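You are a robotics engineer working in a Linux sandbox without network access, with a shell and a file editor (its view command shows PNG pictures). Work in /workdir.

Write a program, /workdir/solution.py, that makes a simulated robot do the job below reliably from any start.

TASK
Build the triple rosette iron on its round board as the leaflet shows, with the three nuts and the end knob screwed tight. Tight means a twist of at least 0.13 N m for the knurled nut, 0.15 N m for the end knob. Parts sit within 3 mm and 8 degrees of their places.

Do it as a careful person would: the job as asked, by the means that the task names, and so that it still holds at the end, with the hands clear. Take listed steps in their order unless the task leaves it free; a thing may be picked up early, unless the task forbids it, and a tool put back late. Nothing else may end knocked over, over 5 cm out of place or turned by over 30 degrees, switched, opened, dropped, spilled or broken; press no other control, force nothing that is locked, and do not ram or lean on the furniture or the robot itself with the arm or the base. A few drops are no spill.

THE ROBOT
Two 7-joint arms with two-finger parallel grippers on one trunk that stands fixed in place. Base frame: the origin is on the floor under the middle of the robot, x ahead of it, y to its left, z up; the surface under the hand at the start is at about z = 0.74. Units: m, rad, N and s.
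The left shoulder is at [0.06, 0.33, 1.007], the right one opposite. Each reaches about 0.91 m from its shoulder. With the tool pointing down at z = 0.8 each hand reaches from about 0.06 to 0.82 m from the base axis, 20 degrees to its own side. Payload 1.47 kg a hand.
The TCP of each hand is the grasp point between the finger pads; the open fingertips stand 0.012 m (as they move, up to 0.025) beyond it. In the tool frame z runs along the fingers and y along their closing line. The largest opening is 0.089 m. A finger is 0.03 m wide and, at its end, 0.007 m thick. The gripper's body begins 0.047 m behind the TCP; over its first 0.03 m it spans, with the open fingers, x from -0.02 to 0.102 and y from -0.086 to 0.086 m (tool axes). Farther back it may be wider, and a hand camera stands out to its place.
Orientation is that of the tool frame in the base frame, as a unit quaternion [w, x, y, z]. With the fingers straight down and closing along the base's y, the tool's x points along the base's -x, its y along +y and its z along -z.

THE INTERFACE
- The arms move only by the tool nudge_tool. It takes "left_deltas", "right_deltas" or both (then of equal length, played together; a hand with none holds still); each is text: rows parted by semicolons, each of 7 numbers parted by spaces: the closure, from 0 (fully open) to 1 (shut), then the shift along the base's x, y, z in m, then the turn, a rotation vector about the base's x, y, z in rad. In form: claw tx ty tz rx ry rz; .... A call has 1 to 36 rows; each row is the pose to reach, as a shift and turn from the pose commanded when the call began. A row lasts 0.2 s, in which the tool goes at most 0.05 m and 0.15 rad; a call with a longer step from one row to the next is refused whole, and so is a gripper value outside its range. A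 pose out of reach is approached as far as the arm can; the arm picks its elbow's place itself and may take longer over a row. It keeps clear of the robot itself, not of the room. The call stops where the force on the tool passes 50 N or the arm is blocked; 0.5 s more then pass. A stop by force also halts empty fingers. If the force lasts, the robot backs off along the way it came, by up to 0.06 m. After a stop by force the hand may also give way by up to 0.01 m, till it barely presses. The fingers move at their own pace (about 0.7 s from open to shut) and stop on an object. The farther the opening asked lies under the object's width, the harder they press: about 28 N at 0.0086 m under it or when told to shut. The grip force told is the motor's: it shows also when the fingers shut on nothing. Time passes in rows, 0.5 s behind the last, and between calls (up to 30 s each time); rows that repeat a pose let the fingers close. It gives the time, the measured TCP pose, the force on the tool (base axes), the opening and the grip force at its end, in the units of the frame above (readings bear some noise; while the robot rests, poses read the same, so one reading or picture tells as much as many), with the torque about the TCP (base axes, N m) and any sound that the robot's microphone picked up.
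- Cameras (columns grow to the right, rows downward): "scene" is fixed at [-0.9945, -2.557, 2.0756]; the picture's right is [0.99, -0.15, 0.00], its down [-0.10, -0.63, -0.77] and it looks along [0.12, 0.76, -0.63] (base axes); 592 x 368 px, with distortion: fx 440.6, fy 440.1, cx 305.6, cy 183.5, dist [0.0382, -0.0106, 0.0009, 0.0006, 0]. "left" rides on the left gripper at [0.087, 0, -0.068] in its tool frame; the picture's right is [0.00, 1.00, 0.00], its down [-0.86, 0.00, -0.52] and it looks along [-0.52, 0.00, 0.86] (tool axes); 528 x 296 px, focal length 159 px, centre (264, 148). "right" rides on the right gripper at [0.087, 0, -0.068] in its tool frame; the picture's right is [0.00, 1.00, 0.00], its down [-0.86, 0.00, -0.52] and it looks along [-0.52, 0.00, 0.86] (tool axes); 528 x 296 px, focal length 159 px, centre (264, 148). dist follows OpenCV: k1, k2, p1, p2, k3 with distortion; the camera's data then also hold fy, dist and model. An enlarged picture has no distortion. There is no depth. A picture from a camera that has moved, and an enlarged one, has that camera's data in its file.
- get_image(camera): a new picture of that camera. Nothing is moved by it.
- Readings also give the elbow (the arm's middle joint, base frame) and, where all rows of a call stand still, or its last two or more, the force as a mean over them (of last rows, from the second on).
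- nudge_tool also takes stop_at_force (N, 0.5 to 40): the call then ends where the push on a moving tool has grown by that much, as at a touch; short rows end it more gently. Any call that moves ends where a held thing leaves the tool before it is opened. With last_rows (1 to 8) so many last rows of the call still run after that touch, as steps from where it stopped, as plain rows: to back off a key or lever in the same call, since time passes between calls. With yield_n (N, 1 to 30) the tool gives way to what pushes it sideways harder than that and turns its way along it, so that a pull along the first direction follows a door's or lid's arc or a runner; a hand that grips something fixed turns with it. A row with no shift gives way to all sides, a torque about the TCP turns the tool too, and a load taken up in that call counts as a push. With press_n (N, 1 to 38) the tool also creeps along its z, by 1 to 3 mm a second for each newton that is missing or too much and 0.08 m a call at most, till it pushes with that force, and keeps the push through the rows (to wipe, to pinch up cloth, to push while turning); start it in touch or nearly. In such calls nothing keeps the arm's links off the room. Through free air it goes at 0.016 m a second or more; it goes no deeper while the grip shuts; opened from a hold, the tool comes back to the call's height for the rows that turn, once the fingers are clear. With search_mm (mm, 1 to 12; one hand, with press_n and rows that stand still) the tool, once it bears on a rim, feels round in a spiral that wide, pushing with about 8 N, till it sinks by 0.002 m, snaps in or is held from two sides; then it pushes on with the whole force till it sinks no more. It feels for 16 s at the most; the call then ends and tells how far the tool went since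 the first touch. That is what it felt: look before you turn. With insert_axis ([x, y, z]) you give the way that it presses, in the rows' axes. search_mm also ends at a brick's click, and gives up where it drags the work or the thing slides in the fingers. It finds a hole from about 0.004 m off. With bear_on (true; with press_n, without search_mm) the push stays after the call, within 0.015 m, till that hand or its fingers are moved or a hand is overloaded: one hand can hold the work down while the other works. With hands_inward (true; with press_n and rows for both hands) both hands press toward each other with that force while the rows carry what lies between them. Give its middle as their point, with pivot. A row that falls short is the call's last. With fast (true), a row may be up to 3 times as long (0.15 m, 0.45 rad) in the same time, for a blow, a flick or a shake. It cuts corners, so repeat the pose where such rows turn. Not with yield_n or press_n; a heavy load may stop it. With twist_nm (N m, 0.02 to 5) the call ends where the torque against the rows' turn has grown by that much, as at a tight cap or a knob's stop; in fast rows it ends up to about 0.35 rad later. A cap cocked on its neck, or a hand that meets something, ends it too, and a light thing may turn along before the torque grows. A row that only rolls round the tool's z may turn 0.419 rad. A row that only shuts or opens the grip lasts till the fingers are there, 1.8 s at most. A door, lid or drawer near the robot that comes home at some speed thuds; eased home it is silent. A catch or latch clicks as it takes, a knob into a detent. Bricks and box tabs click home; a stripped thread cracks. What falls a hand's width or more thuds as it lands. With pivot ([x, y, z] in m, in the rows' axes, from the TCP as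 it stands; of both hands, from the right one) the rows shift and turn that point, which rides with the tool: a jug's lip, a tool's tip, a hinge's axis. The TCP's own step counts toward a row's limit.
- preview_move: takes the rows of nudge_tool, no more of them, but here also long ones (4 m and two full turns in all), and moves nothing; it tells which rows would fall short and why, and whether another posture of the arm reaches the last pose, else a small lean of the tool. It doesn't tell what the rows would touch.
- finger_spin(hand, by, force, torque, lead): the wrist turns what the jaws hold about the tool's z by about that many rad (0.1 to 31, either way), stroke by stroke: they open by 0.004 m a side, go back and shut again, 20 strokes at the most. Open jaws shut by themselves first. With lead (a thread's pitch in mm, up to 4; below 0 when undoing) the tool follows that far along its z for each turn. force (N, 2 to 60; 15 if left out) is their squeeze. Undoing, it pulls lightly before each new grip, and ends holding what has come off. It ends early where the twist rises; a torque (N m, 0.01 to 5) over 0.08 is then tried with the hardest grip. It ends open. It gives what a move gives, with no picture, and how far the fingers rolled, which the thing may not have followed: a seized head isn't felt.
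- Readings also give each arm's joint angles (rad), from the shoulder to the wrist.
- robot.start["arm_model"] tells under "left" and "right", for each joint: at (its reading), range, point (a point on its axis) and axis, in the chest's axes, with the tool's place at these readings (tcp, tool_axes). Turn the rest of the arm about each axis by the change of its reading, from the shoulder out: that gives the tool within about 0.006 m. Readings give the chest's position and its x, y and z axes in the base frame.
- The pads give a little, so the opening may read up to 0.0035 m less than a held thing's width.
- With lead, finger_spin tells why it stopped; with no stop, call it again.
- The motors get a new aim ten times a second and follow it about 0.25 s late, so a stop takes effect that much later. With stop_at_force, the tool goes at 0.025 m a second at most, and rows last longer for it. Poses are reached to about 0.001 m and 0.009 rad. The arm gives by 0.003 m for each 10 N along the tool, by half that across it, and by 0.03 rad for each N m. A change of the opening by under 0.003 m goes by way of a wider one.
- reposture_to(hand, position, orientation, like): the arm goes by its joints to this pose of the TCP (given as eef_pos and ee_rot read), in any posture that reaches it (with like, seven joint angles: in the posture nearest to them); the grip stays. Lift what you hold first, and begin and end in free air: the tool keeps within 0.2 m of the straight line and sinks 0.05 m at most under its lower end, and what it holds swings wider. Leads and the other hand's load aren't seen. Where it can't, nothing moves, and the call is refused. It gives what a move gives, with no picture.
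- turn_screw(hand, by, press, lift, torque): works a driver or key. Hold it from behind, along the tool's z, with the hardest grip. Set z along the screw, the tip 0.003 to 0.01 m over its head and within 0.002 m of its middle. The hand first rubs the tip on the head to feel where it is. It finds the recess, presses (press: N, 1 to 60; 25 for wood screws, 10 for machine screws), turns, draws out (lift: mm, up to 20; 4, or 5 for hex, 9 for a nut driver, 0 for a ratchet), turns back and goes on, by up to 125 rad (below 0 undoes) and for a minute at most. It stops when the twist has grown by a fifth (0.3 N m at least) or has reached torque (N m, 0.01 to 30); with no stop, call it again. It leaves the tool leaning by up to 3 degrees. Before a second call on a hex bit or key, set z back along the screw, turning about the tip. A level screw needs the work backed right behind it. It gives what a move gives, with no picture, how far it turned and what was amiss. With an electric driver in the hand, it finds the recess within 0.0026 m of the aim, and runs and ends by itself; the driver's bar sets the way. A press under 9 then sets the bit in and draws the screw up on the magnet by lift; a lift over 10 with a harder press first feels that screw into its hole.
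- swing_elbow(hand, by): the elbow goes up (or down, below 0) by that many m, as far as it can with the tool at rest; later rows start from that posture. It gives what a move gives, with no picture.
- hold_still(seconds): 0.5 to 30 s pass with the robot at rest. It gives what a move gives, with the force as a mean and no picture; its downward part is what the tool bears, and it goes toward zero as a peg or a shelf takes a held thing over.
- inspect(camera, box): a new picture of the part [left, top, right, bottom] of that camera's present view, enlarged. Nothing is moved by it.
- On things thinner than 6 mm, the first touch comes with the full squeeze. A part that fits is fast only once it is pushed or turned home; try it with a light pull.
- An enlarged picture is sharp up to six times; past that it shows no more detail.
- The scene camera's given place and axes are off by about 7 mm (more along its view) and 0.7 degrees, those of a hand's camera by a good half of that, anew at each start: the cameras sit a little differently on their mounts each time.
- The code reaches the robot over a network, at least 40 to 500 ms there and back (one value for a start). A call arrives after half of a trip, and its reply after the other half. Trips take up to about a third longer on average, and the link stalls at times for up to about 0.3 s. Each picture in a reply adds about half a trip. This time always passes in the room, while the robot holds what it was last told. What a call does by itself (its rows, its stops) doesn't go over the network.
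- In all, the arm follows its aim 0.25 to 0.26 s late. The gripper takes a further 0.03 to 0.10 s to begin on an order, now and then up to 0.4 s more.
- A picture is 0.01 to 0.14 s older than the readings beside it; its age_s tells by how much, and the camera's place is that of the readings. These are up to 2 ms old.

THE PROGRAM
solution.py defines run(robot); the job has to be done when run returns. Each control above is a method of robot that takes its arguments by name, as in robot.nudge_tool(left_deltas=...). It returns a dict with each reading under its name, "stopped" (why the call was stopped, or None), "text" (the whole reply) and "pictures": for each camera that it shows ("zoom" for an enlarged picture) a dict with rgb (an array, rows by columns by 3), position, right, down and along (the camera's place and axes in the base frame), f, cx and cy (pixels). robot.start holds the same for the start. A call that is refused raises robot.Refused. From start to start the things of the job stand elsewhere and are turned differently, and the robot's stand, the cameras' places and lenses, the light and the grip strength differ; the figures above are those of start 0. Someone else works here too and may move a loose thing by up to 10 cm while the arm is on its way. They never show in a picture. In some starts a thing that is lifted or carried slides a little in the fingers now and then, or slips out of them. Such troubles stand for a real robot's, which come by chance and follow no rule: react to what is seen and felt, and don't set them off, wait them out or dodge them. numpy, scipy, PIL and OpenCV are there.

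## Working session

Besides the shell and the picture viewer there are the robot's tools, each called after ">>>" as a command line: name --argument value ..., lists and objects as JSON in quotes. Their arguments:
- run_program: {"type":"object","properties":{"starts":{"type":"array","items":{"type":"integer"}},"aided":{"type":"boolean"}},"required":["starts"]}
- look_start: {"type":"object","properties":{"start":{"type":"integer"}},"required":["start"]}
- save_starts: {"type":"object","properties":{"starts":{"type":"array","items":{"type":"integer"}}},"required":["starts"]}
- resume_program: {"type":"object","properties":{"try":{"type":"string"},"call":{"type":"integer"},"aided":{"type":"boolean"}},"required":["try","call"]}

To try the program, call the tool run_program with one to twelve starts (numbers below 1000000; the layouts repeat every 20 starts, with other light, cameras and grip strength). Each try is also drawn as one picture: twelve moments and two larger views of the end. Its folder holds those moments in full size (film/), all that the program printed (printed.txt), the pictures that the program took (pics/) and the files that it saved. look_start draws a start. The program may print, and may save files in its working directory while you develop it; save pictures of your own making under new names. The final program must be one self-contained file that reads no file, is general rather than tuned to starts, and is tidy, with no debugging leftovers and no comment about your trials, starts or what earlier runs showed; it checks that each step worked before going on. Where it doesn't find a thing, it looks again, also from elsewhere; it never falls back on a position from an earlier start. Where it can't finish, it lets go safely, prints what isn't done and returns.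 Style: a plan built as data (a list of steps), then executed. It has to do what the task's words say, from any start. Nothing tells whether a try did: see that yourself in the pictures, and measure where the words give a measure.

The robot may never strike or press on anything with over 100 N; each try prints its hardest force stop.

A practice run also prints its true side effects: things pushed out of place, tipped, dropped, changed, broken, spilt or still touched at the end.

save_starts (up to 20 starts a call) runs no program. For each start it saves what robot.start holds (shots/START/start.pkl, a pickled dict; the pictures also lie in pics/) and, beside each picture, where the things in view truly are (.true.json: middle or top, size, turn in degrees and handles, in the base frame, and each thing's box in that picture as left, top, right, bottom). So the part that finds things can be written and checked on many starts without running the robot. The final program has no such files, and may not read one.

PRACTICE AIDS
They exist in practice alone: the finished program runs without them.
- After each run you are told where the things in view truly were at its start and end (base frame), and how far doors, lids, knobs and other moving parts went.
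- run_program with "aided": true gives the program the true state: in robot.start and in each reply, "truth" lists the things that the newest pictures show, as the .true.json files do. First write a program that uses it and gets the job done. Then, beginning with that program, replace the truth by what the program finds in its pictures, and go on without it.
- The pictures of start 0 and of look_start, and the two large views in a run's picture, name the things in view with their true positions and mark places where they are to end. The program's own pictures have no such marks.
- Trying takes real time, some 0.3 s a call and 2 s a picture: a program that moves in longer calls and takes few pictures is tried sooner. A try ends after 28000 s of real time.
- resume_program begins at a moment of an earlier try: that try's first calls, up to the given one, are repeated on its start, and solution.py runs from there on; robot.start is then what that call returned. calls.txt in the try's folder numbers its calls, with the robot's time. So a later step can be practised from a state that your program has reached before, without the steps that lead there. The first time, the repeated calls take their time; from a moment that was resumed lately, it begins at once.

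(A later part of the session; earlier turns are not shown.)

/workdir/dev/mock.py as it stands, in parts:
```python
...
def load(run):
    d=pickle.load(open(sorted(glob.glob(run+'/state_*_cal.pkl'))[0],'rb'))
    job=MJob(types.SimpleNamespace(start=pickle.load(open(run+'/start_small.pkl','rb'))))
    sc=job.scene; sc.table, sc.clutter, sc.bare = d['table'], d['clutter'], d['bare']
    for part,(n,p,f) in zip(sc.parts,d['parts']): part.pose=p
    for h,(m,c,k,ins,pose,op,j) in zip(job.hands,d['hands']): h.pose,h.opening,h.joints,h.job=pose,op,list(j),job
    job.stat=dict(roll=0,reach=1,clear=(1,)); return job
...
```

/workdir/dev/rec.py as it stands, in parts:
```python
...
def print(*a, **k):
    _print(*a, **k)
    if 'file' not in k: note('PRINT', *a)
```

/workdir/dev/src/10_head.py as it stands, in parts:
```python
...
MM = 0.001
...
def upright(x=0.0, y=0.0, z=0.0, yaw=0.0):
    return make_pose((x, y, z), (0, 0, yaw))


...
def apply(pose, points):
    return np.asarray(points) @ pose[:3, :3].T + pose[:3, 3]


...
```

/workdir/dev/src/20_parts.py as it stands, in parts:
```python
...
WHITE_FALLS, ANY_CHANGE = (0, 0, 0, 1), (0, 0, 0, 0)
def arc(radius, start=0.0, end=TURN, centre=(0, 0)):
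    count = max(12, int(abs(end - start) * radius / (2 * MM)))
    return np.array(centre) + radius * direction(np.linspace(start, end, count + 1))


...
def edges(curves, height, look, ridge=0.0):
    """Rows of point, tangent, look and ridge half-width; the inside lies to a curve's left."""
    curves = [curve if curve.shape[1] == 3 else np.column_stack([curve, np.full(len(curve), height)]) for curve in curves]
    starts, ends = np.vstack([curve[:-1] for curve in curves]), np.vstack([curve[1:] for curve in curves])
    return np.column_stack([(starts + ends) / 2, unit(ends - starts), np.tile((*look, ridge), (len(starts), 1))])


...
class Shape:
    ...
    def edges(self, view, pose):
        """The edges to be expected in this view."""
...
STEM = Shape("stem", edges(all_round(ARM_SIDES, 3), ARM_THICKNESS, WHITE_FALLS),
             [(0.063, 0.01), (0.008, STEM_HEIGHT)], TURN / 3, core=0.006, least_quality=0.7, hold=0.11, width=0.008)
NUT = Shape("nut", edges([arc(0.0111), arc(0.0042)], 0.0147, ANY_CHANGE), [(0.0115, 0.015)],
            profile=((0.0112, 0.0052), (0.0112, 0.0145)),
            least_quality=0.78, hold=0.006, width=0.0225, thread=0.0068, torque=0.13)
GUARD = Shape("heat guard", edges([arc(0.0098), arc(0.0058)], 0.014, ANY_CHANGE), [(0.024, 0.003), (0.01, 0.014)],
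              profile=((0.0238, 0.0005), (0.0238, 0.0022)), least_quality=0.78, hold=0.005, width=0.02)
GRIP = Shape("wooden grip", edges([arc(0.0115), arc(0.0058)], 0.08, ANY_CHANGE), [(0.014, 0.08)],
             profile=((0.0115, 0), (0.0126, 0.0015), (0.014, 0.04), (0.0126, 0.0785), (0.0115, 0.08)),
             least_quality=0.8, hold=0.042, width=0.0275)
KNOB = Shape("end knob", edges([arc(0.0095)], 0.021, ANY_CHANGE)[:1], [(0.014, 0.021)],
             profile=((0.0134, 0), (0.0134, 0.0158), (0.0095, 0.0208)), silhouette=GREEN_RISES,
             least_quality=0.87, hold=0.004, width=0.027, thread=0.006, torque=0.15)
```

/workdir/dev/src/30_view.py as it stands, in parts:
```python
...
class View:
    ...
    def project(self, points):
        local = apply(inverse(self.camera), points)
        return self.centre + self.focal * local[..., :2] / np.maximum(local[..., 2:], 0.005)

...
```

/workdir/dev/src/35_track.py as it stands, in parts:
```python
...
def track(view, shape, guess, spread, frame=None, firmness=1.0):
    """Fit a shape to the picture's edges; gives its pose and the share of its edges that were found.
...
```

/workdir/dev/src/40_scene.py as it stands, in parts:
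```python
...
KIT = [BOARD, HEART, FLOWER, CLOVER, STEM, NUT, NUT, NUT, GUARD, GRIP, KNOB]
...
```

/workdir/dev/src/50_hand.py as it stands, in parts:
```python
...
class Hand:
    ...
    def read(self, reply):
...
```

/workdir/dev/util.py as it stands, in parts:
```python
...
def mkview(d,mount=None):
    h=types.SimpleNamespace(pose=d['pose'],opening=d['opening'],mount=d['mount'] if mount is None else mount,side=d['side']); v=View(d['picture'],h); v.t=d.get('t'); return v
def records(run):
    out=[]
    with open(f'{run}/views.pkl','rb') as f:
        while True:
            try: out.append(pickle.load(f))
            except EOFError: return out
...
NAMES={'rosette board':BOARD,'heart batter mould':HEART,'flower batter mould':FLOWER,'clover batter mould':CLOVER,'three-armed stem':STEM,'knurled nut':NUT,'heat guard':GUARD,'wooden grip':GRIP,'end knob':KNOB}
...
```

View /workdir/dev/t.png

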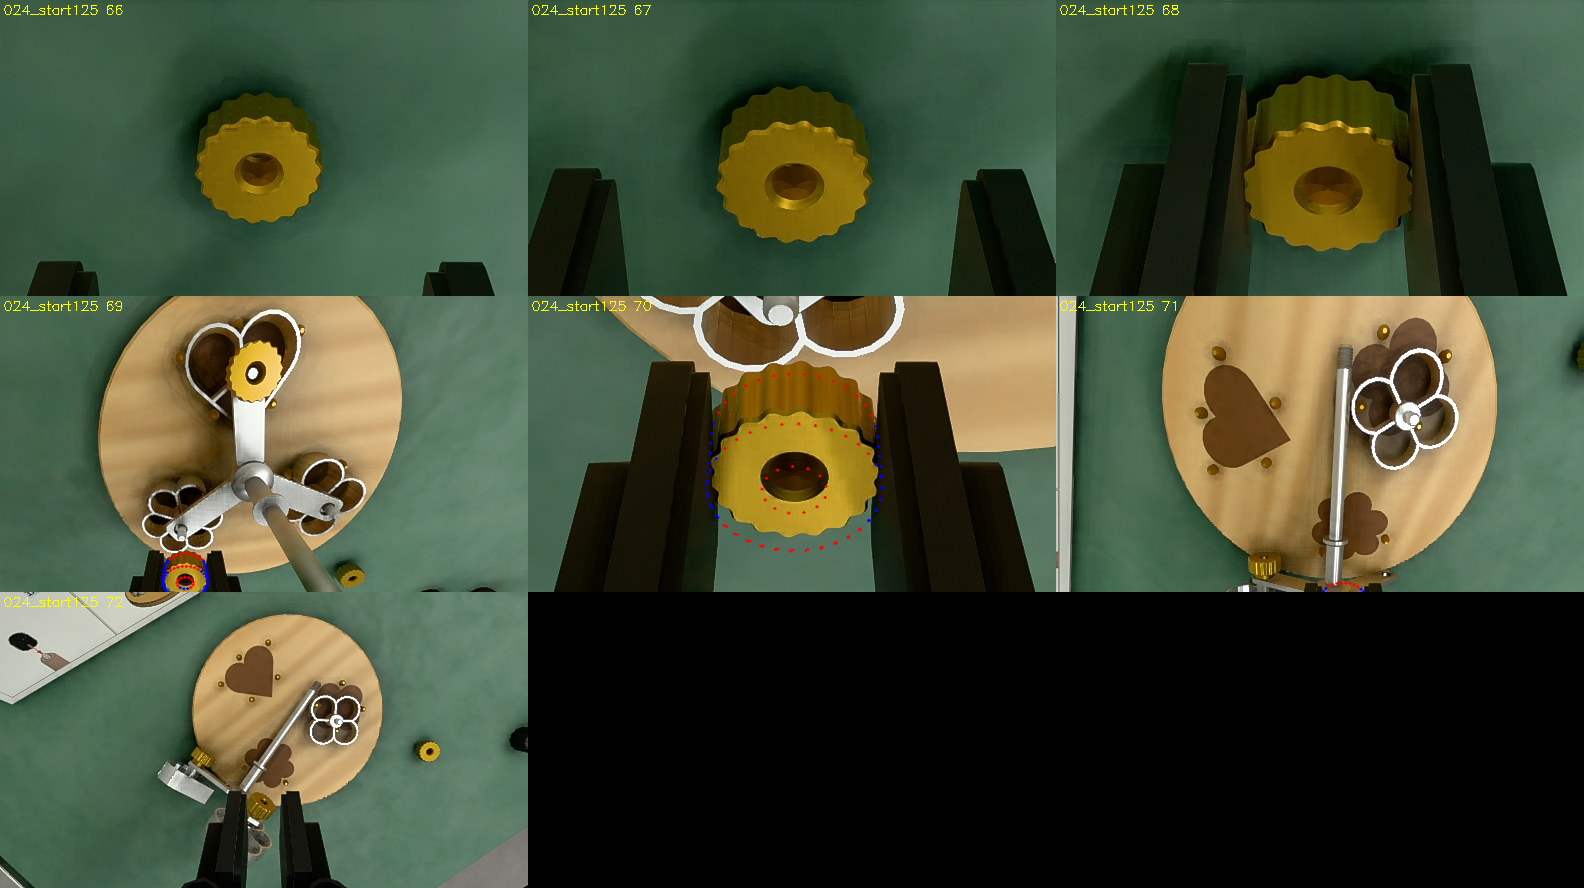

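```bash
cd /workdir/dev; cat > k4.py <<'E'
from util import *
import re
SH={s.name:s for s in KIT}; TN={v.name:k for k,v in NAMES.items()}
for run in sorted(glob.glob('../runs/024_*')):
    L=re.findall(r'held (\d+) (\S+) (\S+) \[(.*?)\] \[(.*?)\]',open(run+'/log.txt').read())
    R=records(run)
    for i,q1,q2,d,r in L:
        rec=R[int(i)]; sh=SH[rec['held']]; g=rec['pose']@rec['inside']
        ts=[t for t in rec['truth'] if t['name']==TN[sh.name]]
        if not ts: print(run[-3:],i,sh.name,'no truth',q1,q2); continue
        t=min(ts,key=lambda t:np.linalg.norm(np.array(t['centre'])-g[:3,3]))
        mid=apply(g,(0,0,sh.height/2)); e=1000*rec['pose'][:3,:3].T@(np.array(t['centre'])-mid)
        est=np.array(d.split(),float)
        print(run[-3:],i.rjust(3),sh.name[:6].ljust(6),q1[:4],q2[:4],'true',e.round(1),'est',est.round(1),'rot',np.array(r.split(),float).round(2),'tilt',t.get('tilt'),'  <<<' if np.abs(e-est).max()>1.6 and sh is not STEM else '')
E
python k4.py
```

```text
120  28 heart  0.87 0.87 true [2.5 1.6 0. ] est [-0.   0.  -0.2] rot [-0.   -0.01 -0.  ] tilt 0   <<<
120  34 flower 0.92 0.92 true [0.2 0.2 0.3] est [ 0.  -0.  -0.3] rot [ 0.   -0.01 -0.  ] tilt 0 
120  40 clover 0.80 0.80 true [-0.1 -0.5 -0.7] est [ 0.3  0.  -0.5] rot [ 0. -0. -0.] tilt 0 
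120  46 stem   0.96 0.96 true [11.6  4.5 -0.9] est [ 0.8 -0.3  0.1] rot [ 0.    0.   -0.01] tilt 0 
120  52 nut    0.8 0.83 true [0.4 0.4 1.6] est [0.9 0.1 0.6] rot [-0.    0.01 -0.  ] tilt 0 
120  74 nut    0.92 0.89 true [-0.2 -0.2 -0.6] est [ 0. -0. -0.] rot [ 0.    0.01 -0.  ] tilt 1 
120  96 nut    0.87 0.90 true [-0.4  0.1 -0.1] est [ 0.1  0.  -0.1] rot [ 0.    0.01 -0.  ] tilt 0 
120 126 heat g 0.96 0.94 true [ 0.3  0.3 -0.2] est [ 0.5  0.1 -0.6] rot [-0. -0. -0.] tilt 0 
120 132 wooden 0.98 0.98 true [-0.4 -0.5 -0.3] est [-0.6 -0.  -0.1] rot [-0.   -0.01 -0.  ] tilt 0 
121  28 heart  0.98 0.96 true [-3.1 -1.  -1. ] est [-0.2  0.   0.2] rot [ 0. -0. -0.] tilt 0   <<<
121  30 heart  0.98 0.98 true [-4.5 -0.7  3.9] est [-1.  -0.1  4.5] rot [ 0.  0. -0.] tilt 0   <<<
121  40 flower 0.92 0.92 true [-0.1 -0.5 -0.4] est [ 0.1 -0.  -0.2] rot [ 0. -0. -0.] tilt 0 
121  46 clover 0.96 0.98 true [ 0.3 -0.4  0.4] est [ 0.3 -0.  -0.4] rot [-0.  0.  0.] tilt 0 
121  52 stem   0.96 0.95 true [-9.5  7.6 -2.2] est [ 0.3 -0.  -0.4] rot [ 0.  0. -0.] tilt 0 
121  58 nut    0.95 0.93 true [ 0.5  0.3 -0.5] est [-0.1  0.   0.1] rot [ 0.  0. -0.] tilt 1 
121  75 nut    0.96 0.92 true [ 0.1 -0.3 -0.3] est [-0.2 -0.   0.2] rot [0.   0.01 0.  ] tilt 1 
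121  92 nut    0.80 0.84 true [ 0.2 -0.6 -0.2] est [ 0.4  0.  -0.3] rot [-0.  0. -0.] tilt 0 
121 129 heat g 0.98 0.98 true [ 0.2 -0.4 -0.4] est [-0.3  0.   0.1] rot [ 0.   -0.01  0.  ] tilt 0 
121 135 wooden 0.96 0.96 true [-0.  -0.2  0.4] est [-0.5  0.1  0.1] rot [-0.   -0.01  0.  ] tilt 0 
121 144 end kn 0.84 0.82 true [ 0.3 -0.5 -0.5] est [ 0.1  0.  -0.2] rot [ 0.  0. -0.] tilt 0 
122  28 heart  0.76 0.76 true [-2.   2.1  0. ] est [ 0.2  0.  -0.1] rot [-0. -0. -0.] tilt 0   <<<
122  34 flower 0.89 0.91 true [ 1.  -0.2 -0.3] est [ 0.5  0.1 -0.9] rot [ 0.   -0.01  0.  ] tilt 0 
122  40 clover 0.75 0.77 true [ 0.6 -0.1  0.3] est [ 0.3  0.  -0.6] rot [-0. -0.  0.] tilt 0 
122  46 stem   0.97 0.97 true [12.9  0.6  0.1] est [-0.  -0.2  0.1] rot [ 0. -0.  0.] tilt 0 
122  52 nut    0.84 0.81 true [ 0.6  0.4 -0.6] est [ 0.2 -0.1 -0.3] rot [-0.   -0.01  0.  ] tilt 0 
122  71 nut    0.93 0.91 true [0.2 0.3 0.6] est [ 0.  -0.   0.1] rot [-0.    0.01 -0.  ] tilt 0 
122  87 nut    0.92 0.85 true [0.4 0.3 0.1] est [ 0.3 -0.  -0.3] rot [-0.    0.02  0.  ] tilt 0 
122 108 heat g 0.92 0.88 true [ 0.4 -0.1 -0.1] est [ 0.9  0.  -0.8] rot [-0.   -0.02 -0.  ] tilt 0 
122 114 wooden 0.92 0.93 true [ 0.6  0.2 -0.4] est [-0.3 -0.1 -0.1] rot [ 0.   -0.01 -0.  ] tilt 0 
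122 120 end kn 0.82 0.78 true [-0.2  0.1 -0.1] est [ 0.  -0.1 -0.2] rot [ 0.    0.01 -0.  ] tilt 0 
123  66 heart  0.88 0.89 true [-3.  -2.3  0.2] est [ 0.  -0.  -0.4] rot [ 0.   -0.01  0.  ] tilt 0   <<<
123  72 flower 0.96 0.96 true [ 0.3 -0.6 -0.1] est [ 0.2  0.  -0.6] rot [-0.   -0.01 -0.  ] tilt 0 
123  78 clover 0.90 0.92 true [-0.6  0.   0.1] est [ 0.6 -0.1 -0.9] rot [ 0.  0. -0.] tilt 0 
123  84 stem   0.93 0.93 true [12.  -3.5 -0.6] est [ 0.6 -0.3 -0.3] rot [ 0.  0. -0.] tilt 0 
123  90 nut    0.84 0.82 true [ 0.1  0.5 -0. ] est [0.1 0.  0. ] rot [ 0.    0.01 -0.  ] tilt 0 
123 110 nut    0.95 0.96 true [ 0.6  0.6 -0. ] est [0.  0.  0.1] rot [ 0.    0.01 -0.  ] tilt 1 
123 129 nut    0.85 0.88 true [ 0.7 -0.2 -0.6] est [ 0.1  0.  -0.1] rot [ 0.  0. -0.] tilt 0 
123 150 heat g 0.92 0.93 true [-0.2  0.   0.6] est [-0.  -0.1 -0.2] rot [ 0.   -0.01  0.  ] tilt 0 
123 156 wooden 0.96 0.96 true [0.1 0.2 0.9] est [-0.4  0.1 -0. ] rot [-0.   -0.01 -0.  ] tilt 0 
123 164 end kn 0.84 0.76 true [-0.5  0.4  0.7] est [ 0.1 -0.  -0.2] rot [ 0.  0. -0.] tilt 0 
124  28 heart  0.82 0.86 true [-2.8  2.5 -0.5] est [ 0.   0.  -0.1] rot [-0. -0. -0.] tilt 0   <<<
124  34 flower 0.95 0.95 true [-0.2  0.3 -0.3] est [ 0.1 -0.  -0.3] rot [-0.   -0.01 -0.  ] tilt 0 
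124  40 clover 0.90 0.90 true [-0.4 -0.  -0.2] est [ 0.3  0.  -0.5] rot [-0.   -0.01  0.  ] tilt 0 
124  46 stem   0.89 0.89 true [  1.5 -11.9  -0.2] est [ 0.7  0.2 -1. ] rot [-0.    0.01  0.  ] tilt 0 
124  55 nut    0.92 0.92 true [-0.  -0.5 -0. ] est [ 0.3  0.  -0.2] rot [ 0.    0.01 -0.  ] tilt 0 
124  72 nut    0.86 0.9 true [ 0.4 -0.1 -0.7] est [-0.  -0.   0.1] rot [0.   0.01 0.  ] tilt 2 
124  93 nut    0.80 0.84 true [ 0.6 -0.1 -0.3] est [-0.   0.   0.1] rot [ 0.    0.01 -0.  ] tilt 0 
124 117 heat g 0.95 0.95 true [-0.7 -0.3 -0.2] est [ 0.5 -0.1 -0.7] rot [-0. -0. -0.] tilt 0 
124 123 wooden 0.95 0.95 true [ 0.6  0.3 -0.1] est [-0.3  0.1  0. ] rot [-0. -0.  0.] tilt 0 
124 128 end kn 0.80 0.77 true [ 0.3  0.1 -0.4] est [ 0.8  0.  -0.8] rot [-0.  0. -0.] tilt 0 
125  30 heart  0.94 0.94 true [-1.3  2.9  0.4] est [-0.1 -0.   0. ] rot [ 0.   -0.01 -0.01] tilt 1   <<<
125  36 flower 0.95 0.95 true [-0.8  0.   0.2] est [ 0.1 -0.  -0.3] rot [ 0.   -0.01 -0.  ] tilt 0 
125  42 clover 0.66 0.86 true [-1.  -0.1  4.7] est [-0.5  0.   4.1] rot [ 0.   -0.02 -0.03] tilt 0 
125  48 stem   0.89 0.89 true [-11.3   4.2   0.3] est [-0.  -0.   0.3] rot [0. 0. 0.] tilt 0 
125  54 nut    0.73 0.77 true [-0.9 -0.1  0.7] est [-0.2 -0.1  0.2] rot [ 0.  0. -0.] tilt 0 
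125  70 nut    0.81 0.83 true [-0.4  0.1  3. ] est [ 1.2 -0.   1.5] rot [ 0.    0.02 -0.  ] tilt 0 
127  28 heart  0.94 0.92 true [ 0.7 -3.  -0.9] est [ 0.1  0.  -0.5] rot [-0.   -0.01 -0.  ] tilt 0   <<<
127  34 flower 0.93 0.92 true [-0.  -0.2 -0.3] est [-0.  -0.1 -0.4] rot [ 0.   -0.01 -0.  ] tilt 0 
127  40 clover 0.87 0.88 true [-0.3 -0.4 -0.7] est [ 0.2  0.  -0.6] rot [-0.   -0.01  0.  ] tilt 0 
127  46 stem   0.96 0.96 true [-7.3  9.  -0.5] est [-0.2  0.2  0.6] rot [-0. -0.  0.] tilt 0 
127  52 nut    0.90 0.90 true [ 0.8 -0.1 -0.3] est [-0.  -0.   0.1] rot [-0.    0.01 -0.  ] tilt 1 
127  68 nut    0.80 0.83 true [-0.1  0.3 -0.4] est [0.1 0.  0. ] rot [0.   0.02 0.  ] tilt 0 
127  85 nut    0.86 0.89 true [ 0.2 -0.3 -0.7] est [ 0. -0.  0.] rot [-0.    0.01  0.  ] tilt 0 
127 124 heat g 0.94 0.96 true [0.  0.5 0.3] est [ 0.9 -0.1 -0.8] rot [ 0.   -0.02  0.  ] tilt 0 
127 130 wooden 0.99 0.99 true [ 0.4  0.3 -0.8] est [-0.3  0.   0. ] rot [-0.   -0.01  0.  ] tilt 0 
127 135 end kn 0.81 0.75 true [ 0.6 -0.2 -0.4] est [ 0.8  0.  -0.7] rot [-0.    0.01 -0.  ] tilt 0 
127 142 end kn 0.70 0.69 true [ 0.2 -0.8 -0.2] est [-0. -0. -0.] rot [ 0. -0.  0.] tilt 0 
128  28 heart  0.90 0.90 true [-0.2 -3.3 -0.4] est [ 0.1  0.  -0.2] rot [-0. -0. -0.] tilt 0   <<<
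128  34 flower 0.93 0.93 true [-0.2  0.5 -0.2] est [ 0.2 -0.  -0.4] rot [-0.   -0.01  0.  ] tilt 0 
128  40 clover 0.94 0.94 true [ 0.5 -0.3  0.4] est [ 0.5 -0.1 -0.6] rot [-0.    0.01  0.  ] tilt 0 
128  46 stem   0.96 0.96 true [11.5  3.3 -0.6] est [0.2 0.4 0.2] rot [-0.  0.  0.] tilt 0 
128  52 nut    0.98 0.98 true [-0.1  0.3 -0.5] est [-0.  0. -0.] rot [-0.  0. -0.] tilt 0 
128  74 nut    0.93 0.90 true [0.6 0.3 0.4] est [-0.1 -0.   0.1] rot [-0.    0.01  0.  ] tilt 0 
128  94 nut    0.93 0.94 true [-0.1  0.1  0. ] est [-0.2 -0.   0. ] rot [-0.    0.01  0.  ] tilt 0 
128 110 heat g 0.86 0.87 true [ 0.2 -0.1  0.6] est [-0.1 -0.  -0. ] rot [-0.   -0.01 -0.  ] tilt 0 
128 116 wooden 0.96 0.96 true [-0.3  0.1  0.2] est [-0.5  0.   0.1] rot [-0. -0. -0.] tilt 0 
128 122 end kn 0.81 0.8 true [ 0.5  0.1 -0.3] est [ 0.1 -0.1 -0.1] rot [ 0.    0.01 -0.  ] tilt 0 
130  28 heart  0.82 0.80 true [-1.5 -3.2 -0.3] est [ 0.4  0.  -0.2] rot [-0.  0.  0.] tilt 0   <<<
130  34 flower 0.95 0.95 true [-0.2 -0.2  0.2] est [ 0.1  0.  -0.3] rot [ 0.   -0.01  0.  ] tilt 0 
130  40 clover 0.94 0.96 true [-0.1 -0.1 -0.2] est [ 0.3  0.1 -0.5] rot [-0. -0. -0.] tilt 0 
130  46 stem   0.97 0.97 true [12.6  2.1 -0.3] est [ 0.1 -0.3  0.1] rot [0. 0. 0.] tilt 0 
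130  54 nut    0.93 0.93 true [ 0.  -0.1  0.3] est [-0.1 -0.   0.1] rot [-0.  0.  0.] tilt 0 
130  73 nut    0.9 0.91 true [0.2 0.4 0.4] est [ 0.  0. -0.] rot [-0.    0.02  0.  ] tilt 0 
130  94 nut    0.93 0.88 true [ 0.8 -0.   0. ] est [ 0.2 -0.  -0. ] rot [ 0.    0.02 -0.  ] tilt 1 
130 115 heat g 0.97 0.95 true [-0.1  0.   0.5] est [ 0.7 -0.  -0.6] rot [ 0.   -0.02  0.  ] tilt 0 
130 121 wooden 0.93 0.93 true [ 0.8  0.5 -0.2] est [ 0.1  0.1 -0.3] rot [-0. -0. -0.] tilt 0 
132  28 heart  0.90 0.90 true [1.5 3.  0.1] est [ 0.   0.1 -0.1] rot [ 0.   -0.01  0.  ] tilt 0   <<<
132  34 flower 0.95 0.95 true [-0.2 -0.1 -0.4] est [ 0.1  0.  -0.3] rot [-0.   -0.01  0.  ] tilt 0 
132  44 clover 0.92 0.96 true [-0.4  0.1 -0. ] est [ 0.3 -0.  -0.6] rot [-0.   -0.01  0.  ] tilt 0 
132  50 stem   0.96 0.97 true [12.3 -0.1 -0. ] est [0.4 0.3 0.5] rot [-0.  0.  0.] tilt 1 
132  56 nut    0.80 0.83 true [-0.5  0.   0.4] est [ 0.1 -0.1 -0.2] rot [-0. -0.  0.] tilt 0 
132  80 nut    0.91 0.93 true [-0.1  0.1 -0.1] est [-0.1  0.   0.1] rot [-0.    0.01  0.  ] tilt 1 
132 102 nut    0.92 0.90 true [ 0.  -0.4 -0.6] est [-0.2  0.   0.3] rot [ 0.    0.01 -0.  ] tilt 0 
132 118 heat g 0.96 0.96 true [-0.  -0.5  0.4] est [-0.2 -0.   0.1] rot [ 0.   -0.01  0.  ] tilt 0 
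132 124 wooden 0.97 0.96 true [-1.1 -0.1  0.6] est [-0.9  0.   0.3] rot [-0.   -0.01  0.  ] tilt 0 
```

```bash
cd /workdir/runs; sed -n '/^\[5[0-9][0-9] .*grasp end knob/,$p' 024_start122/log.txt | cut -c1-210 | head -70
```

```text
(no output)
```

```bash
cd /workdir/runs; sed -n '/^\[3[4-6][0-9] /p' 024_start127/log.txt | cut -c1-220 | tail -22; grep -A12 '^#36[0-2] ' 024_start127/texts.txt | cut -c1-700
```

```text
[341 700s] play 23 {'twist_nm': 0.21000000000000002} [ 0.4615 -0.1246  0.8203] 0.217 -0.04 0.0221 27.5 stopped in row 9 ( [(113.0, 0.796)]
[344 702s] fitted 79 nut 0.8369 [ 0.9517  0.2853 -0.0664] -0.0
[346 704s] fitted 80 flower mould 0.6047 [-0.2919  1.8968  0.2872] 0.3862
[346 704s] done: screw a nut tight on the flower mould's stud
[346 704s] grasp nut left 2.618 0.0
[350 716s] measure 81 nut 0.8804 [ 0.2947 -0.0805  0.7396] 0.0 0.2214
[352 718s] measure 82 nut 0.8804 [ 0.2953 -0.0805  0.7396] 0.0 0.5472
[359 729s] grip 0.0222 23.1 [0.2101 0.2392 0.9142]
[360 729s] measure 83 nut 0.9576 [ 0.295  -0.08    0.7396] 0.0 0.62
[362 735s] stopped stopped in row 4 (left hand): the force on the tool passed its limit at 50 N (the readings are from after the stop); the commanded pose is now the mea
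[362 735s] TROUBLE screw a nut tight on the clover mould's stud: the left hand was stopped on its way: stopped in row 4 (left hand): the force on the tool passed its limit at 50 N (the readings are from after the stop); 
[365 739s] board 84 0.6366 [ 0.4526 -0.071   0.7396] 2.766 [-1.3259  0.6656]
[366 739s] held 85 0.8622 0.8902 [ 0.0035 -0.0478  0.0317] [-0.0001  0.0066  0.    ]
#360 inspect {'camera': 'left', 'box': [220, 155, 308, 204]} 
 6.00 times; it has an f, cx and cy of its own
#361 nudge_tool {'left_deltas': '..000 -1.10277; 0.84814 0.20117 0.04135 0.18515 0.00000 0.00000 -1.10277'} 
 t: 733.4
left_eef_pos: [0.4962, -0.0372, 0.955]
left_ee_rot: [0.0, -0.689, 0.725, 0.0]
left_ft_force: [0.1, -0.6, -1.0]
left_mean force: [-0.05, -0.09, -0.53]
left_torque: [0.03, -0.01, 0.02]
left_width: 0.0222
left_grip_force: 23.5
left_joint angles: [-1.501, -0.801, 1.789, 1.576, 0.791, 1.412, -1.401]
left_elbow: [0.0983, 0.1081, 1.2029]
right_eef_pos: [0.2815, -0.4791, 1.1012]
right_ee_rot: [0.0, 0.706, 0.708, -0.001]
--
#362 nudge_tool {'left_deltas': '..96 0.00134; 0.84814 0.00047 -0.00175 -0.10050 0.00041 -0.00196 0.00134'} 
 t: 734.6
left_eef_pos: [0.4971, -0.0411, 0.881]
left_ee_rot: [-0.002, -0.688, 0.725, 0.004]
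left_ft_force: [0.2, 0.7, -0.2]
left_torque: [-0.03, 0.03, 0.0]
left_width: 0.0222
left_grip_force: 23.6
left_joint angles: [-1.517, -0.895, 1.868, 1.66, 0.892, 1.293, -1.45]
left_elbow: [0.0977, 0.0866, 1.1804]
right_eef_pos: [0.2815, -0.4791, 1.1012]
right_ee_rot: [0.0, 0.706, 0.708, -0.001]
right_ft_force: [0.1, -0.1, 0.1]
```

```bash
cd /workdir/runs; sed -n '/grasp end knob/,$p' 024_start122/log.txt | cut -c1-200 | head -50;  for r in 121 123 127 128; do sed -n '/grasp end knob/,$p' 024_start$r/log.txt | cut -c1-200 | tail -9; done
```

```text
[499 1054s] grasp end knob right 1.5708 0.0
[502 1062s] measure 116 end knob 0.7141 [ 0.4079 -0.3914  0.7403] 0.0 1.0119
[504 1064s] measure 117 end knob 0.7258 [ 0.408  -0.3914  0.7403] 0.0 0.1096
[511 1075s] grip 0.028 24.5 [-0.4356  0.2832  0.1808]
[512 1075s] measure 118 end knob 0.7348 [ 0.4075 -0.3916  0.7403] 0.0 0.5775
[516 1084s] board 119 0.5291 [ 0.5419 -0.018   0.7403] 0.0793 [0.1085 0.3411]
[517 1084s] held 120 0.8217 0.7843 [ 0.034  -0.0797 -0.1646] [ 0.0002  0.0066 -0.    ]
[523 1093s] stopped stopped in row 3 (right hand): the force on the tool changed by as much as was asked; the commanded pose now lies on the row's line, as far along as t
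[523 1093s] insert True [-0.7614 -0.2232  7.4629] [0.  0.6 0.6]
[528 1111s] play 31 {'twist_nm': 0.13} [ 0.5418 -0.0177  0.9512] 1.6047 -0.02 0.0356 0.1  [(-20.0, 0.938)]
[531 1123s] play 31 {'twist_nm': 0.13} [ 0.5416 -0.018   0.9512] 1.6008 0.02 0.0362 0.1  [(64.0, 0.937)]
[534 1136s] play 31 {'twist_nm': 0.13} [ 0.5424 -0.0181  0.9502] 1.5986 0.04 0.0361 0.0  [(149.0, 0.936)]
[537 1149s] play 31 {'twist_nm': 0.13} [ 0.542  -0.0174  0.9517] 1.5988 -0.01 0.0365 0.1  [(-126.0, 0.935)]
[540 1162s] play 31 {'twist_nm': 0.13} [ 0.5421 -0.0184  0.9515] 1.5988 0.0 0.0358 0.0  [(-41.0, 0.934)]
[543 1172s] play 19 {'twist_nm': 0.13} [ 0.5417 -0.0181  0.9508] 1.5988 0.03 0.0364 0.1  [(136.0, 0.933)]
[546 1181s] play 22 {'twist_nm': 0.11} [ 0.5419 -0.0185  0.9515] 1.6047 0.0 0.0362 0.2  [(44.0, 0.933)]
[549 1190s] play 22 {'twist_nm': 0.11} [ 0.541  -0.0175  0.9508] 1.5946 0.01 0.0362 0.1  [(-47.0, 0.933)]
[552 1200s] play 22 {'twist_nm': 0.11} [ 0.5423 -0.0182  0.9514] 1.6028 -0.01 0.0362 0.0  [(-138.0, 0.932)]
[555 1209s] play 22 {'twist_nm': 0.11} [ 0.5424 -0.0179  0.9503] 1.6008 0.01 0.0362 0.1  [(131.0, 0.932)]
[558 1218s] play 22 {'twist_nm': 0.11} [ 0.5412 -0.0181  0.9516] 1.6008 -0.03 0.0362 0.1  [(39.0, 0.932)]
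[561 1226s] play 22 {'twist_nm': 0.11} [ 0.5426 -0.0177  0.9506] 0.9323 -0.06 0.0269 28.5 stopped in row 13  [(-11.0, 0.931)]
[565 1232s] play 23 {'twist_nm': 0.22999999999999998} [ 0.5423 -0.0178  0.9506] 0.2622 -0.01 0.028 28.2 stopped in row 7 ( [(-24.0, 0.931)]
[568 1235s] fitted 121 end knob 0.8682 [-0.8122 -1.9461  2.4424] -0.0
[568 1235s] done: screw the end knob tight on the rod
[668 1305s] play 22 {'twist_nm': 0.11} [ 0.615  -0.17    0.9504] 1.5954 -0.03 0.036 0.0  [(148.0, 0.933)]
[671 1314s] play 22 {'twist_nm': 0.11} [ 0.6141 -0.1699  0.9517] 1.5994 0.0 0.036 0.1  [(61.0, 0.933)]
[674 1323s] play 22 {'twist_nm': 0.11} [ 0.615  -0.1696  0.9511] 1.6013 0.01 0.036 0.1  [(-31.0, 0.932)]
[677 1332s] play 22 {'twist_nm': 0.11} [ 0.6154 -0.1693  0.9508] 1.5994 0.01 0.036 0.0  [(-120.0, 0.932)]
[680 1341s] play 22 {'twist_nm': 0.11} [ 0.6151 -0.1689  0.9506] 1.6013 -0.03 0.036 0.2  [(149.0, 0.932)]
[683 1349s] play 22 {'twist_nm': 0.11} [ 0.615  -0.1693  0.9506] 1.0451 -0.07 0.0267 26.4 stopped in row 14  [(92.0, 0.931)]
[687 1355s] play 23 {'twist_nm': 0.22999999999999998} [ 0.6153 -0.1699  0.9497] 0.2478 -0.09 0.0273 26.2 stopped in row 6 ( [(78.0, 0.931)]
[690 1358s] fitted 145 end knob 0.8255 [ 2.9591 -1.1746  2.7108] 0.0
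[690 1358s] done: screw the end knob tight on the rod
[668 1659s] play 22 {'twist_nm': 0.11} [ 0.6038 -0.0236  0.9516] 1.599 0.0 0.0358 0.1  [(-156.0, 0.933)]
[671 1670s] play 22 {'twist_nm': 0.11} [ 0.6031 -0.024   0.9518] 1.6079 -0.05 0.0358 0.3  [(114.0, 0.933)]
[674 1680s] play 22 {'twist_nm': 0.11} [ 0.6032 -0.021   0.9499] 1.5945 0.02 0.0358 0.3  [(22.0, 0.932)]
[677 1691s] play 22 {'twist_nm': 0.11} [ 0.6026 -0.0242  0.9515] 1.6008 -0.02 0.0358 0.1  [(-70.0, 0.932)]
[680 1702s] play 22 {'twist_nm': 0.11} [ 0.6028 -0.0231  0.9519] 1.6008 -0.01 0.0358 0.1  [(-160.0, 0.932)]
[683 1710s] play 22 {'twist_nm': 0.11} [ 0.6044 -0.0241  0.9502] 0.8338 -0.08 0.0278 28.1 stopped in row 12  [(152.0, 0.931)]
[687 1718s] play 23 {'twist_nm': 0.22999999999999998} [ 0.604  -0.0232  0.9507] 0.2675 -0.06 0.0269 28.1 stopped in row 7 ( [(137.0, 0.931)]
[690 1722s] fitted 165 end knob 0.8181 [-2.326   0.2395  2.6311] -0.0
[690 1722s] done: screw the end knob tight on the rod
[658 1287s] play 22 {'twist_nm': 0.11} [ 0.4538 -0.0697  0.95  ] 1.5966 -0.04 0.036 0.1  [(-137.0, 0.933)]
[661 1296s] play 22 {'twist_nm': 0.11} [ 0.4536 -0.0705  0.9513] 1.5986 0.01 0.036 0.0  [(133.0, 0.933)]
[664 1305s] play 22 {'twist_nm': 0.11} [ 0.4539 -0.0691  0.9493] 1.6006 0.02 0.036 0.1  [(42.0, 0.932)]
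[667 1314s] play 22 {'twist_nm': 0.11} [ 0.4532 -0.0717  0.9504] 1.6006 0.03 0.036 0.1  [(-46.0, 0.932)]
[670 1324s] play 22 {'twist_nm': 0.11} [ 0.4542 -0.0694  0.9507] 1.6026 0.02 0.036 0.1  [(-138.0, 0.932)]
[673 1331s] play 22 {'twist_nm': 0.11} [ 0.4534 -0.0697  0.9503] 0.9759 -0.11 0.0269 27.9 stopped in row 13  [(169.0, 0.931)]
[677 1337s] play 23 {'twist_nm': 0.22999999999999998} [ 0.4542 -0.0697  0.9504] 0.2386 -0.1 0.028 27.5 stopped in row 6 ( [(155.0, 0.931)]
[680 1340s] fitted 143 end knob 0.8101 [2.472  0.4289 2.5581] 0.0
[680 1340s] done: screw the end knob tight on the rod
[568 1392s] play 22 {'twist_nm': 0.11} [ 0.6031 -0.1031  0.9504] 1.6028 -0.02 0.0358 0.0  [(40.0, 0.933)]
[571 1402s] play 22 {'twist_nm': 0.11} [ 0.6027 -0.1033  0.9516] 1.6008 0.02 0.0358 0.0  [(-52.0, 0.933)]
[574 1412s] play 22 {'twist_nm': 0.11} [ 0.6041 -0.1045  0.951 ] 1.5945 0.01 0.0358 0.0  [(-140.0, 0.932)]
[577 1422s] play 22 {'twist_nm': 0.11} [ 0.6038 -0.1035  0.952 ] 1.6008 0.0 0.0358 0.0  [(129.0, 0.932)]
[580 1432s] play 22 {'twist_nm': 0.11} [ 0.6036 -0.1037  0.95  ] 1.6028 0.0 0.0358 0.0  [(40.0, 0.932)]
[583 1441s] play 22 {'twist_nm': 0.11} [ 0.6038 -0.1038  0.9505] 1.2225 -0.06 0.0281 27.5 stopped in row 15  [(-30.0, 0.931)]
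[587 1451s] play 23 {'twist_nm': 0.22999999999999998} [ 0.6043 -0.1031  0.9496] 0.6127 -0.01 0.0265 28.0 stopped in row 11  [(-46.0, 0.931)]
[590 1455s] fitted 123 end knob 0.861 [ 1.0872 -1.0943  2.5257] -0.0
[590 1455s] done: screw the end knob tight on the rod
```

```bash
cd /workdir/runs; ls 024_start122; cat 024_start122/printed.txt | tail; grep -h "play 23" 024_*/log.txt | awk '{print $6,$11,$12,$13,$14,$15,$16,$17,$18,$19}' | head -60; grep -h -i "sound\|heard\|crack\|thud\|click" 024_*/texts.txt | sort | uniq -c | sort -rn | head
```

```text
calls.txt
film
film.png
log.txt
pics
printed.txt
solution.py
start_small.pkl
state_0022_next1.pkl
state_0047_next2.pkl
state_0067_next3.pkl
state_0087_next4.pkl
state_0109_next5.pkl
state_0128_next6.pkl
state_0240_next7.pkl
state_0339_next8.pkl
state_0458_next9.pkl
state_0477_next10.pkl
state_0499_next11.pkl
state_0568_next12.pkl
texts.txt
views.pkl
0.21000000000000002} -0.02 0.0217 23.2 stopped in row 13 [(148.0, 0.796)]
0.21000000000000002} -0.05 0.0222 22.6 stopped in row 16 [(32.0, 0.796)]
0.21000000000000002} 0.3417 -0.08 0.0221 22.9 stopped in row 13 [(136.0,
0.21000000000000002} 0.4151 0.02 0.022 26.1 stopped in row 14 [(10.0,
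0.21000000000000002} 0.5195 -0.09 0.022 26.2 stopped in row 17 [(134.0,
0.21000000000000002} 0.3349 -0.02 0.0221 25.6 stopped in row 12 [(86.0,
0.22999999999999998} 0.2478 -0.09 0.0273 26.2 stopped in row 6 (
0.21000000000000002} 0.4989 -0.04 0.022 27.7 stopped in row 16 [(-8.0,
0.21000000000000002} -0.01 0.0224 27.1 stopped in row 9 ( [(97.0,
0.21000000000000002} ] 0.3253 -0.01 0.0221 27.5 stopped in row 12
0.22999999999999998} 0.2622 -0.01 0.028 28.2 stopped in row 7 (
0.21000000000000002} 0.3428 -0.03 0.0219 28.2 stopped in row 12 [(19.0,
0.21000000000000002} 0.6206 -0.06 0.0222 27.3 stopped in row 19 [(14.0,
0.21000000000000002} 0.01 0.0219 27.9 stopped in row 15 [(-82.0, 0.796)]
0.22999999999999998} 0.2675 -0.06 0.0269 28.1 stopped in row 7 (
0.21000000000000002} 0.04 0.0221 22.7 stopped in row 10 [(-30.0, 0.796)]
0.21000000000000002} 0.6489 -0.05 0.0218 23.0 stopped in row 20 [(54.0,
0.21000000000000002} -0.01 0.0221 23.0 stopped in row 9 ( [(164.0,
0.21000000000000002} 0.2489 -0.01 0.022 28.4 stopped in row 10 [(-131.0,
0.21000000000000002} 0.3294 -0.03 0.0221 27.8 stopped in row 12 [(46.0,
0.21000000000000002} 0.217 -0.04 0.0221 27.5 stopped in row 9 (
0.21000000000000002} 0.5229 -0.02 0.0221 27.9 stopped in row 17 [(-14.0,
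0.22999999999999998} 0.2386 -0.1 0.028 27.5 stopped in row 6 (
0.21000000000000002} 0.4399 -0.01 0.0219 27.7 stopped in row 15 [(40.0,
0.21000000000000002} 0.6048 0.0 0.0218 27.5 stopped in row 19 [(-149.0,
0.21000000000000002} 0.4417 -0.03 0.0221 28.0 stopped in row 15 [(62.0,
0.22999999999999998} 0.6127 -0.01 0.0265 28.0 stopped in row 11 [(-46.0,
0.21000000000000002} 0.4715 -0.04 0.0219 27.7 stopped in row 16 [(44.0,
0.21000000000000002} -0.07 0.022 27.9 stopped in row 13 [(61.0, 0.796)]
0.21000000000000002} 0.2809 -0.02 0.0222 27.8 stopped in row 11 [(90.0,
0.21000000000000002} 0.0 0.0223 28.2 stopped in row 10 [(156.0, 0.796)]
0.21000000000000002} -0.03 0.0222 27.9 stopped in row 14 [(-177.0, 0.796)]
0.21000000000000002} 0.01 0.0309 0.0 [(-134.0, 0.796)]    
0.21000000000000002} -0.03 0.0219 27.8 stopped in row 6 ( [(-136.0,
```

```bash
cd /workdir/runs; grep -h " fitted .* nut" 024_*/log.txt | cut -d' ' -f3- | head -40; echo; grep -h " fitted .* \(heat guard\|wooden\|stem\)" 024_*/log.txt | cut -d' ' -f3-; grep -h " board " 024_*/log.txt | awk '{print $5}' | sort -n | head -20 | tr '\n' ' '
```

```text
fitted 68 nut 0.8442 [ 0.502  -1.8311  2.2199] 0.0
fitted 90 nut 0.8307 [ 0.1753 -0.3778  1.8672] 0.0
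fitted 120 nut 0.8652 [-0.8809 -0.4416  1.0414] -0.0
fitted 69 nut 0.7405 [-0.8922  0.0611  1.3058] 0.0
fitted 86 nut 0.8109 [-0.7836 -0.081   1.2801] -0.0
fitted 123 nut 0.7944 [1.0897 0.4605 2.6069] 0.0
fitted 65 nut 0.8326 [ 1.5693 -1.226   2.3337] -0.0
fitted 81 nut 0.8432 [-0.9439  0.6758 -0.4156] -0.0
fitted 102 nut 0.861 [ 0.3673 -0.1266  0.8573] -0.0
fitted 104 nut 0.7868 [ 0.2915 -0.2212  0.3214] -0.0
fitted 123 nut 0.8591 [ 0.7183 -0.2667 -0.1131] 0.0
fitted 144 nut 0.8455 [0.3962 0.9413 0.1852] -0.0
fitted 66 nut 0.8 [ 0.3391 -0.8206  2.4047] 0.0
fitted 87 nut 0.8076 [ 0.002  -0.4727  2.2035] -0.0
fitted 111 nut 0.8537 [-0.0405 -0.3306  1.2559] 0.0
fitted 64 nut 0.7877 [1.1587 0.0915 1.8515] -0.0
fitted 62 nut 0.8268 [-0.5443  0.8365 -0.1393] 0.0
fitted 79 nut 0.8369 [ 0.9517  0.2853 -0.0664] -0.0
fitted 118 nut 0.7984 [ 1.4127 -0.6462  2.5793] -0.0
fitted 68 nut 0.772 [ 0.746  -0.331   2.1352] 0.0
fitted 88 nut 0.8812 [ 0.8342 -0.2998  1.7208] -0.0
fitted 104 nut 0.7984 [-0.8431  0.4639  0.5058] -0.0
fitted 67 nut 0.8766 [1.262  0.3498 2.0306] 0.0
fitted 88 nut 0.8368 [-0.3487  0.5877  0.4081] -0.0
fitted 109 nut 0.7955 [ 0.0981 -0.5372  0.9602] -0.0
fitted 74 nut 0.8437 [ 1.0214 -0.3944  1.1753] -0.0
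fitted 92 nut 0.8889 [-1.1971  0.6484  0.4313] 0.0
fitted 112 nut 0.8533 [0.6016 0.2832 0.7719] 0.0

fitted 47 stem 0.9416 [ 0.5245 -0.0184 -0.1175] 0.0755
fitted 127 heat guard 0.7982 [-0.0472  0.1705  0.4783] 0.0
fitted 133 wooden grip 0.9122 [-0.1533 -0.3896 -0.5705] -0.0
fitted 53 stem 0.9697 [ 0.5748 -1.4059  1.0466] 0.0982
fitted 130 heat guard 0.7494 [-0.4313 -0.0455  0.0873] -0.0
fitted 136 wooden grip 0.8848 [-0.2557  0.7224 -0.2126] -0.0
fitted 47 stem 0.9478 [0.8478 0.2975 1.3873] -0.1091
fitted 109 heat guard 0.7859 [-0.3891 -0.4268  1.5612] 0.0
fitted 115 wooden grip 0.9064 [-0.7622  0.4739 -0.3962] -0.0
fitted 85 stem 0.9393 [ 1.2219 -0.6365  1.6016] -0.217
fitted 151 heat guard 0.7468 [-0.638   0.9009  1.3576] -0.0
fitted 157 wooden grip 0.9348 [-1.143  -0.3906 -0.3038] -0.0
fitted 47 stem 0.8769 [-0.5404 -0.4747  1.416 ] -0.7793
fitted 118 heat guard 0.7737 [0.4877 0.9741 1.1997] -0.0
fitted 124 wooden grip 0.9323 [-0.5794 -0.054  -0.3336] 0.0
fitted 49 stem 0.8448 [ 0.6866 -0.6981 -0.155 ] 0.0142
fitted 47 stem 0.9542 [ 0.0206 -1.4642 -0.4235] -0.1413
fitted 125 heat guard 0.7735 [ 0.5062 -0.353   1.2579] 0.0
fitted 131 wooden grip 0.9184 [ 0.069  -0.1147 -0.3393] 0.0
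fitted 47 stem 0.9449 [0.6869 1.0002 0.1299] -0.0995
fitted 111 heat guard 0.7613 [ 0.102  -0.316   0.2927] -0.0
fitted 117 wooden grip 0.9285 [-0.1592 -0.1945 -0.2972] -0.0
fitted 47 stem 0.9666 [0.4144 1.7167 0.8509] -0.329
fitted 116 heat guard 0.7594 [0.5466 0.0164 0.6349] 0.0
fitted 122 wooden grip 0.9034 [-0.108   0.6559  0.405 ] -0.0
fitted 51 stem 0.9592 [-0.3352  0.5192 -0.0597] 0.0653
fitted 119 heat guard 0.7788 [-0.5311  0.9726  0.3109] 0.0
fitted 125 wooden grip 0.8535 [-0.6564 -0.1207 -0.5845] -0.0
a 0.1355 0.3977 0.4207 0.4321 0.4546 0.466 0.4671 0.4723 0.4783 0.479 0.4847 0.4851 0.5023 0.5046 0.5151 0.5199 0.5255 0.5291 0.5307 
```

```bash
cd /workdir/dev; cat ../runs/024_*/texts.txt | grep -v '^#' | cut -d: -f1 | sed 's/^ *//' | sed 's/[0-9.]\+/N/g' | sort | uniq -c | sort -rn | head -40; cat > k5.py <<'E'
from util import *
import re
SH={s.name:s for s in KIT}; TN={v.name:k for k,v in NAMES.items()}
D={}
for run in sorted(glob.glob('../runs/024_*')):
    R=records(run); log=open(run+'/log.txt').read()
    for kind,i,name,q in re.findall(r'(fitted|measure) (\d+) (nut|end knob|heat guard|wooden grip) (\S+)',log)+[('held',i,R[int(i)]['held'],1) for i in re.findall(r'held (\d+)',log)]:
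        rec=R[int(i)]; sh=SH[name]
        if not sh.profile or float(q)<0.3: continue
        v=mkview(rec); c=v.camera
        ts=[t for t in rec['truth'] if t['name']==TN[name]]
        if not ts: continue
        t=min(ts,key=lambda t:np.linalg.norm(v.project(np.array(t['centre']))-(264,148)))
        z=t['centre'][2]-sh.height/2
        if kind=='measure': z=0.74
        if kind=='fitted': z={'nut':.788,'end knob':.921,'heat guard':.827,'wooden grip':.841}[name]
        D.setdefault(name,[]).append((kind,{k:rec[k] for k in('picture','pose','opening','mount','side')},upright(*t['centre'][:2],z)))
pickle.dump(D,open('round_views.pkl','wb')); print({k:len(v) for k,v in D.items()})
E
python k5.py
```

```text
   3874 t
   3874 right_width
   3874 right_torque
   3874 right_joint angles
   3874 right_grip_force
   3874 right_ft_force
   3874 right_elbow
   3874 right_eef_pos
   3874 right_ee_rot
   3874 left_width
   3874 left_torque
   3874 left_joint angles
   3874 left_grip_force
   3874 left_ft_force
   3874 left_elbow
   3874 left_eef_pos
   3874 left_ee_rot
   3874 chest position
   3874 chest axes
   3707 right_mean force
   3707 left_mean force
   2201 right joints allow a turn about the tool's z of
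   1673 left joints allow a turn about the tool's z of
   1448 N times; it has an f, cx and cy of its own
    822 taken
    203 stops so far
     93 stopped in row N (right hand)
     71 stopped in row N (left hand)
{'nut': 148, 'heat guard': 45, 'wooden grip': 45, 'end knob': 62}
```

```bash
cd /workdir/dev; grep -h "joints allow\|stops so far\|^ *taken" ../runs/024_start127/texts.txt | sed 's/[0-9.]\+/N/g' | sort | uniq -c | sort -rn | head -5; grep -h "joints allow" ../runs/024_start127/texts.txt | head -3;  cat > k6.py <<'E'
from util import *
D=pickle.load(open('round_views.pkl','rb'))
def ev(name,sh):
    out={}
    for kind,rec,g in D[name]:
        v=mkview(rec)
        try: p,q=track(v,sh,g,(.002,.002,.004,0,0,0))
        except Trouble: continue
        out.setdefault(kind,[]).append((1000*(p[2,3]-g[2,3]),q))
    return ' | '.join(f'{k} dz {np.mean(a,0)[0]:.2f}+-{np.std(a,0)[0]:.2f} q {np.mean(a,0)[1]:.2f} min {np.min(a,0)[1]:.2f}' for k,a in out.items())
for r1,r2,rough in [(.0111,.0112,.35),(.0111,.0112,.55),(.0112,.0113,.55),(.0113,.0113,.55)]:
    sh=replace(NUT,rows=edges([arc(r1), arc(0.0042)], 0.0147, ANY_CHANGE),profile=((r2, 0.0052), (r2, 0.0145)),roughness=rough*MM)
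    print('nut',r1,r2,rough,ev('nut',sh))
for r in (.0134,.0136,.0137,.0138):
    print('knob',r,ev('end knob',replace(KNOB,profile=((r,0),(r,.0158),(.0095,.0208)),roughness=.7*MM)))
print('guard',ev('heat guard',GUARD)); print('grip',ev('wooden grip',GRIP))
E
python k6.py
```

```text
    271 left joints allow a turn about the tool's z of: [N, -N]
    203 stops so far: N, the hardest at N N
    164 right joints allow a turn about the tool's z of: [N, -N]
    103  taken
left joints allow a turn about the tool's z of: [0.524, -5.411]
right joints allow a turn about the tool's z of: [6.109, -1.222]
right joints allow a turn about the tool's z of: [6.283, -2.618]
nut 0.0111 0.0112 0.35 measure dz -0.48+-0.82 q 0.84 min 0.68 | fitted dz 1.18+-0.72 q 0.83 min 0.76 | held dz -0.36+-0.46 q 0.89 min 0.78
nut 0.0111 0.0112 0.55 measure dz -0.71+-0.72 q 0.97 min 0.91 | fitted dz 1.13+-0.63 q 0.95 min 0.90 | held dz -0.39+-0.43 q 0.95 min 0.76
nut 0.0112 0.0113 0.55 measure dz -1.49+-0.89 q 0.97 min 0.91 | fitted dz 0.40+-0.51 q 0.96 min 0.90 | held dz -0.91+-0.39 q 0.96 min 0.76
nut 0.0113 0.0113 0.55 measure dz -1.67+-0.94 q 0.97 min 0.91 | fitted dz 0.25+-0.54 q 0.95 min 0.90 | held dz -1.03+-0.40 q 0.95 min 0.79
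knob 0.0134 measure dz 1.91+-0.71 q 0.96 min 0.88 | fitted dz 2.03+-0.33 q 0.96 min 0.94 | held dz 0.61+-0.39 q 0.98 min 0.96
knob 0.0136 measure dz 0.35+-0.64 q 0.97 min 0.87 | fitted dz 0.89+-0.39 q 0.95 min 0.94 | held dz -0.13+-0.28 q 0.99 min 0.98
knob 0.0137 measure dz 0.00+-0.72 q 0.96 min 0.89 | fitted dz 0.64+-0.36 q 0.95 min 0.92 | held dz -0.40+-0.35 q 0.98 min 0.97
knob 0.0138 measure dz -1.01+-0.82 q 0.96 min 0.86 | fitted dz -0.16+-0.40 q 0.96 min 0.95 | held dz -0.88+-0.47 q 0.99 min 0.97
guard measure dz -0.27+-0.42 q 0.98 min 0.92 | fitted dz 0.76+-0.53 q 0.76 min 0.73 | held dz 1.01+-0.74 q 0.90 min 0.84
grip measure dz -0.36+-0.48 q 0.97 min 0.93 | fitted dz -0.26+-0.42 q 0.91 min 0.87 | held dz -0.24+-0.37 q 0.93 min 0.83
```

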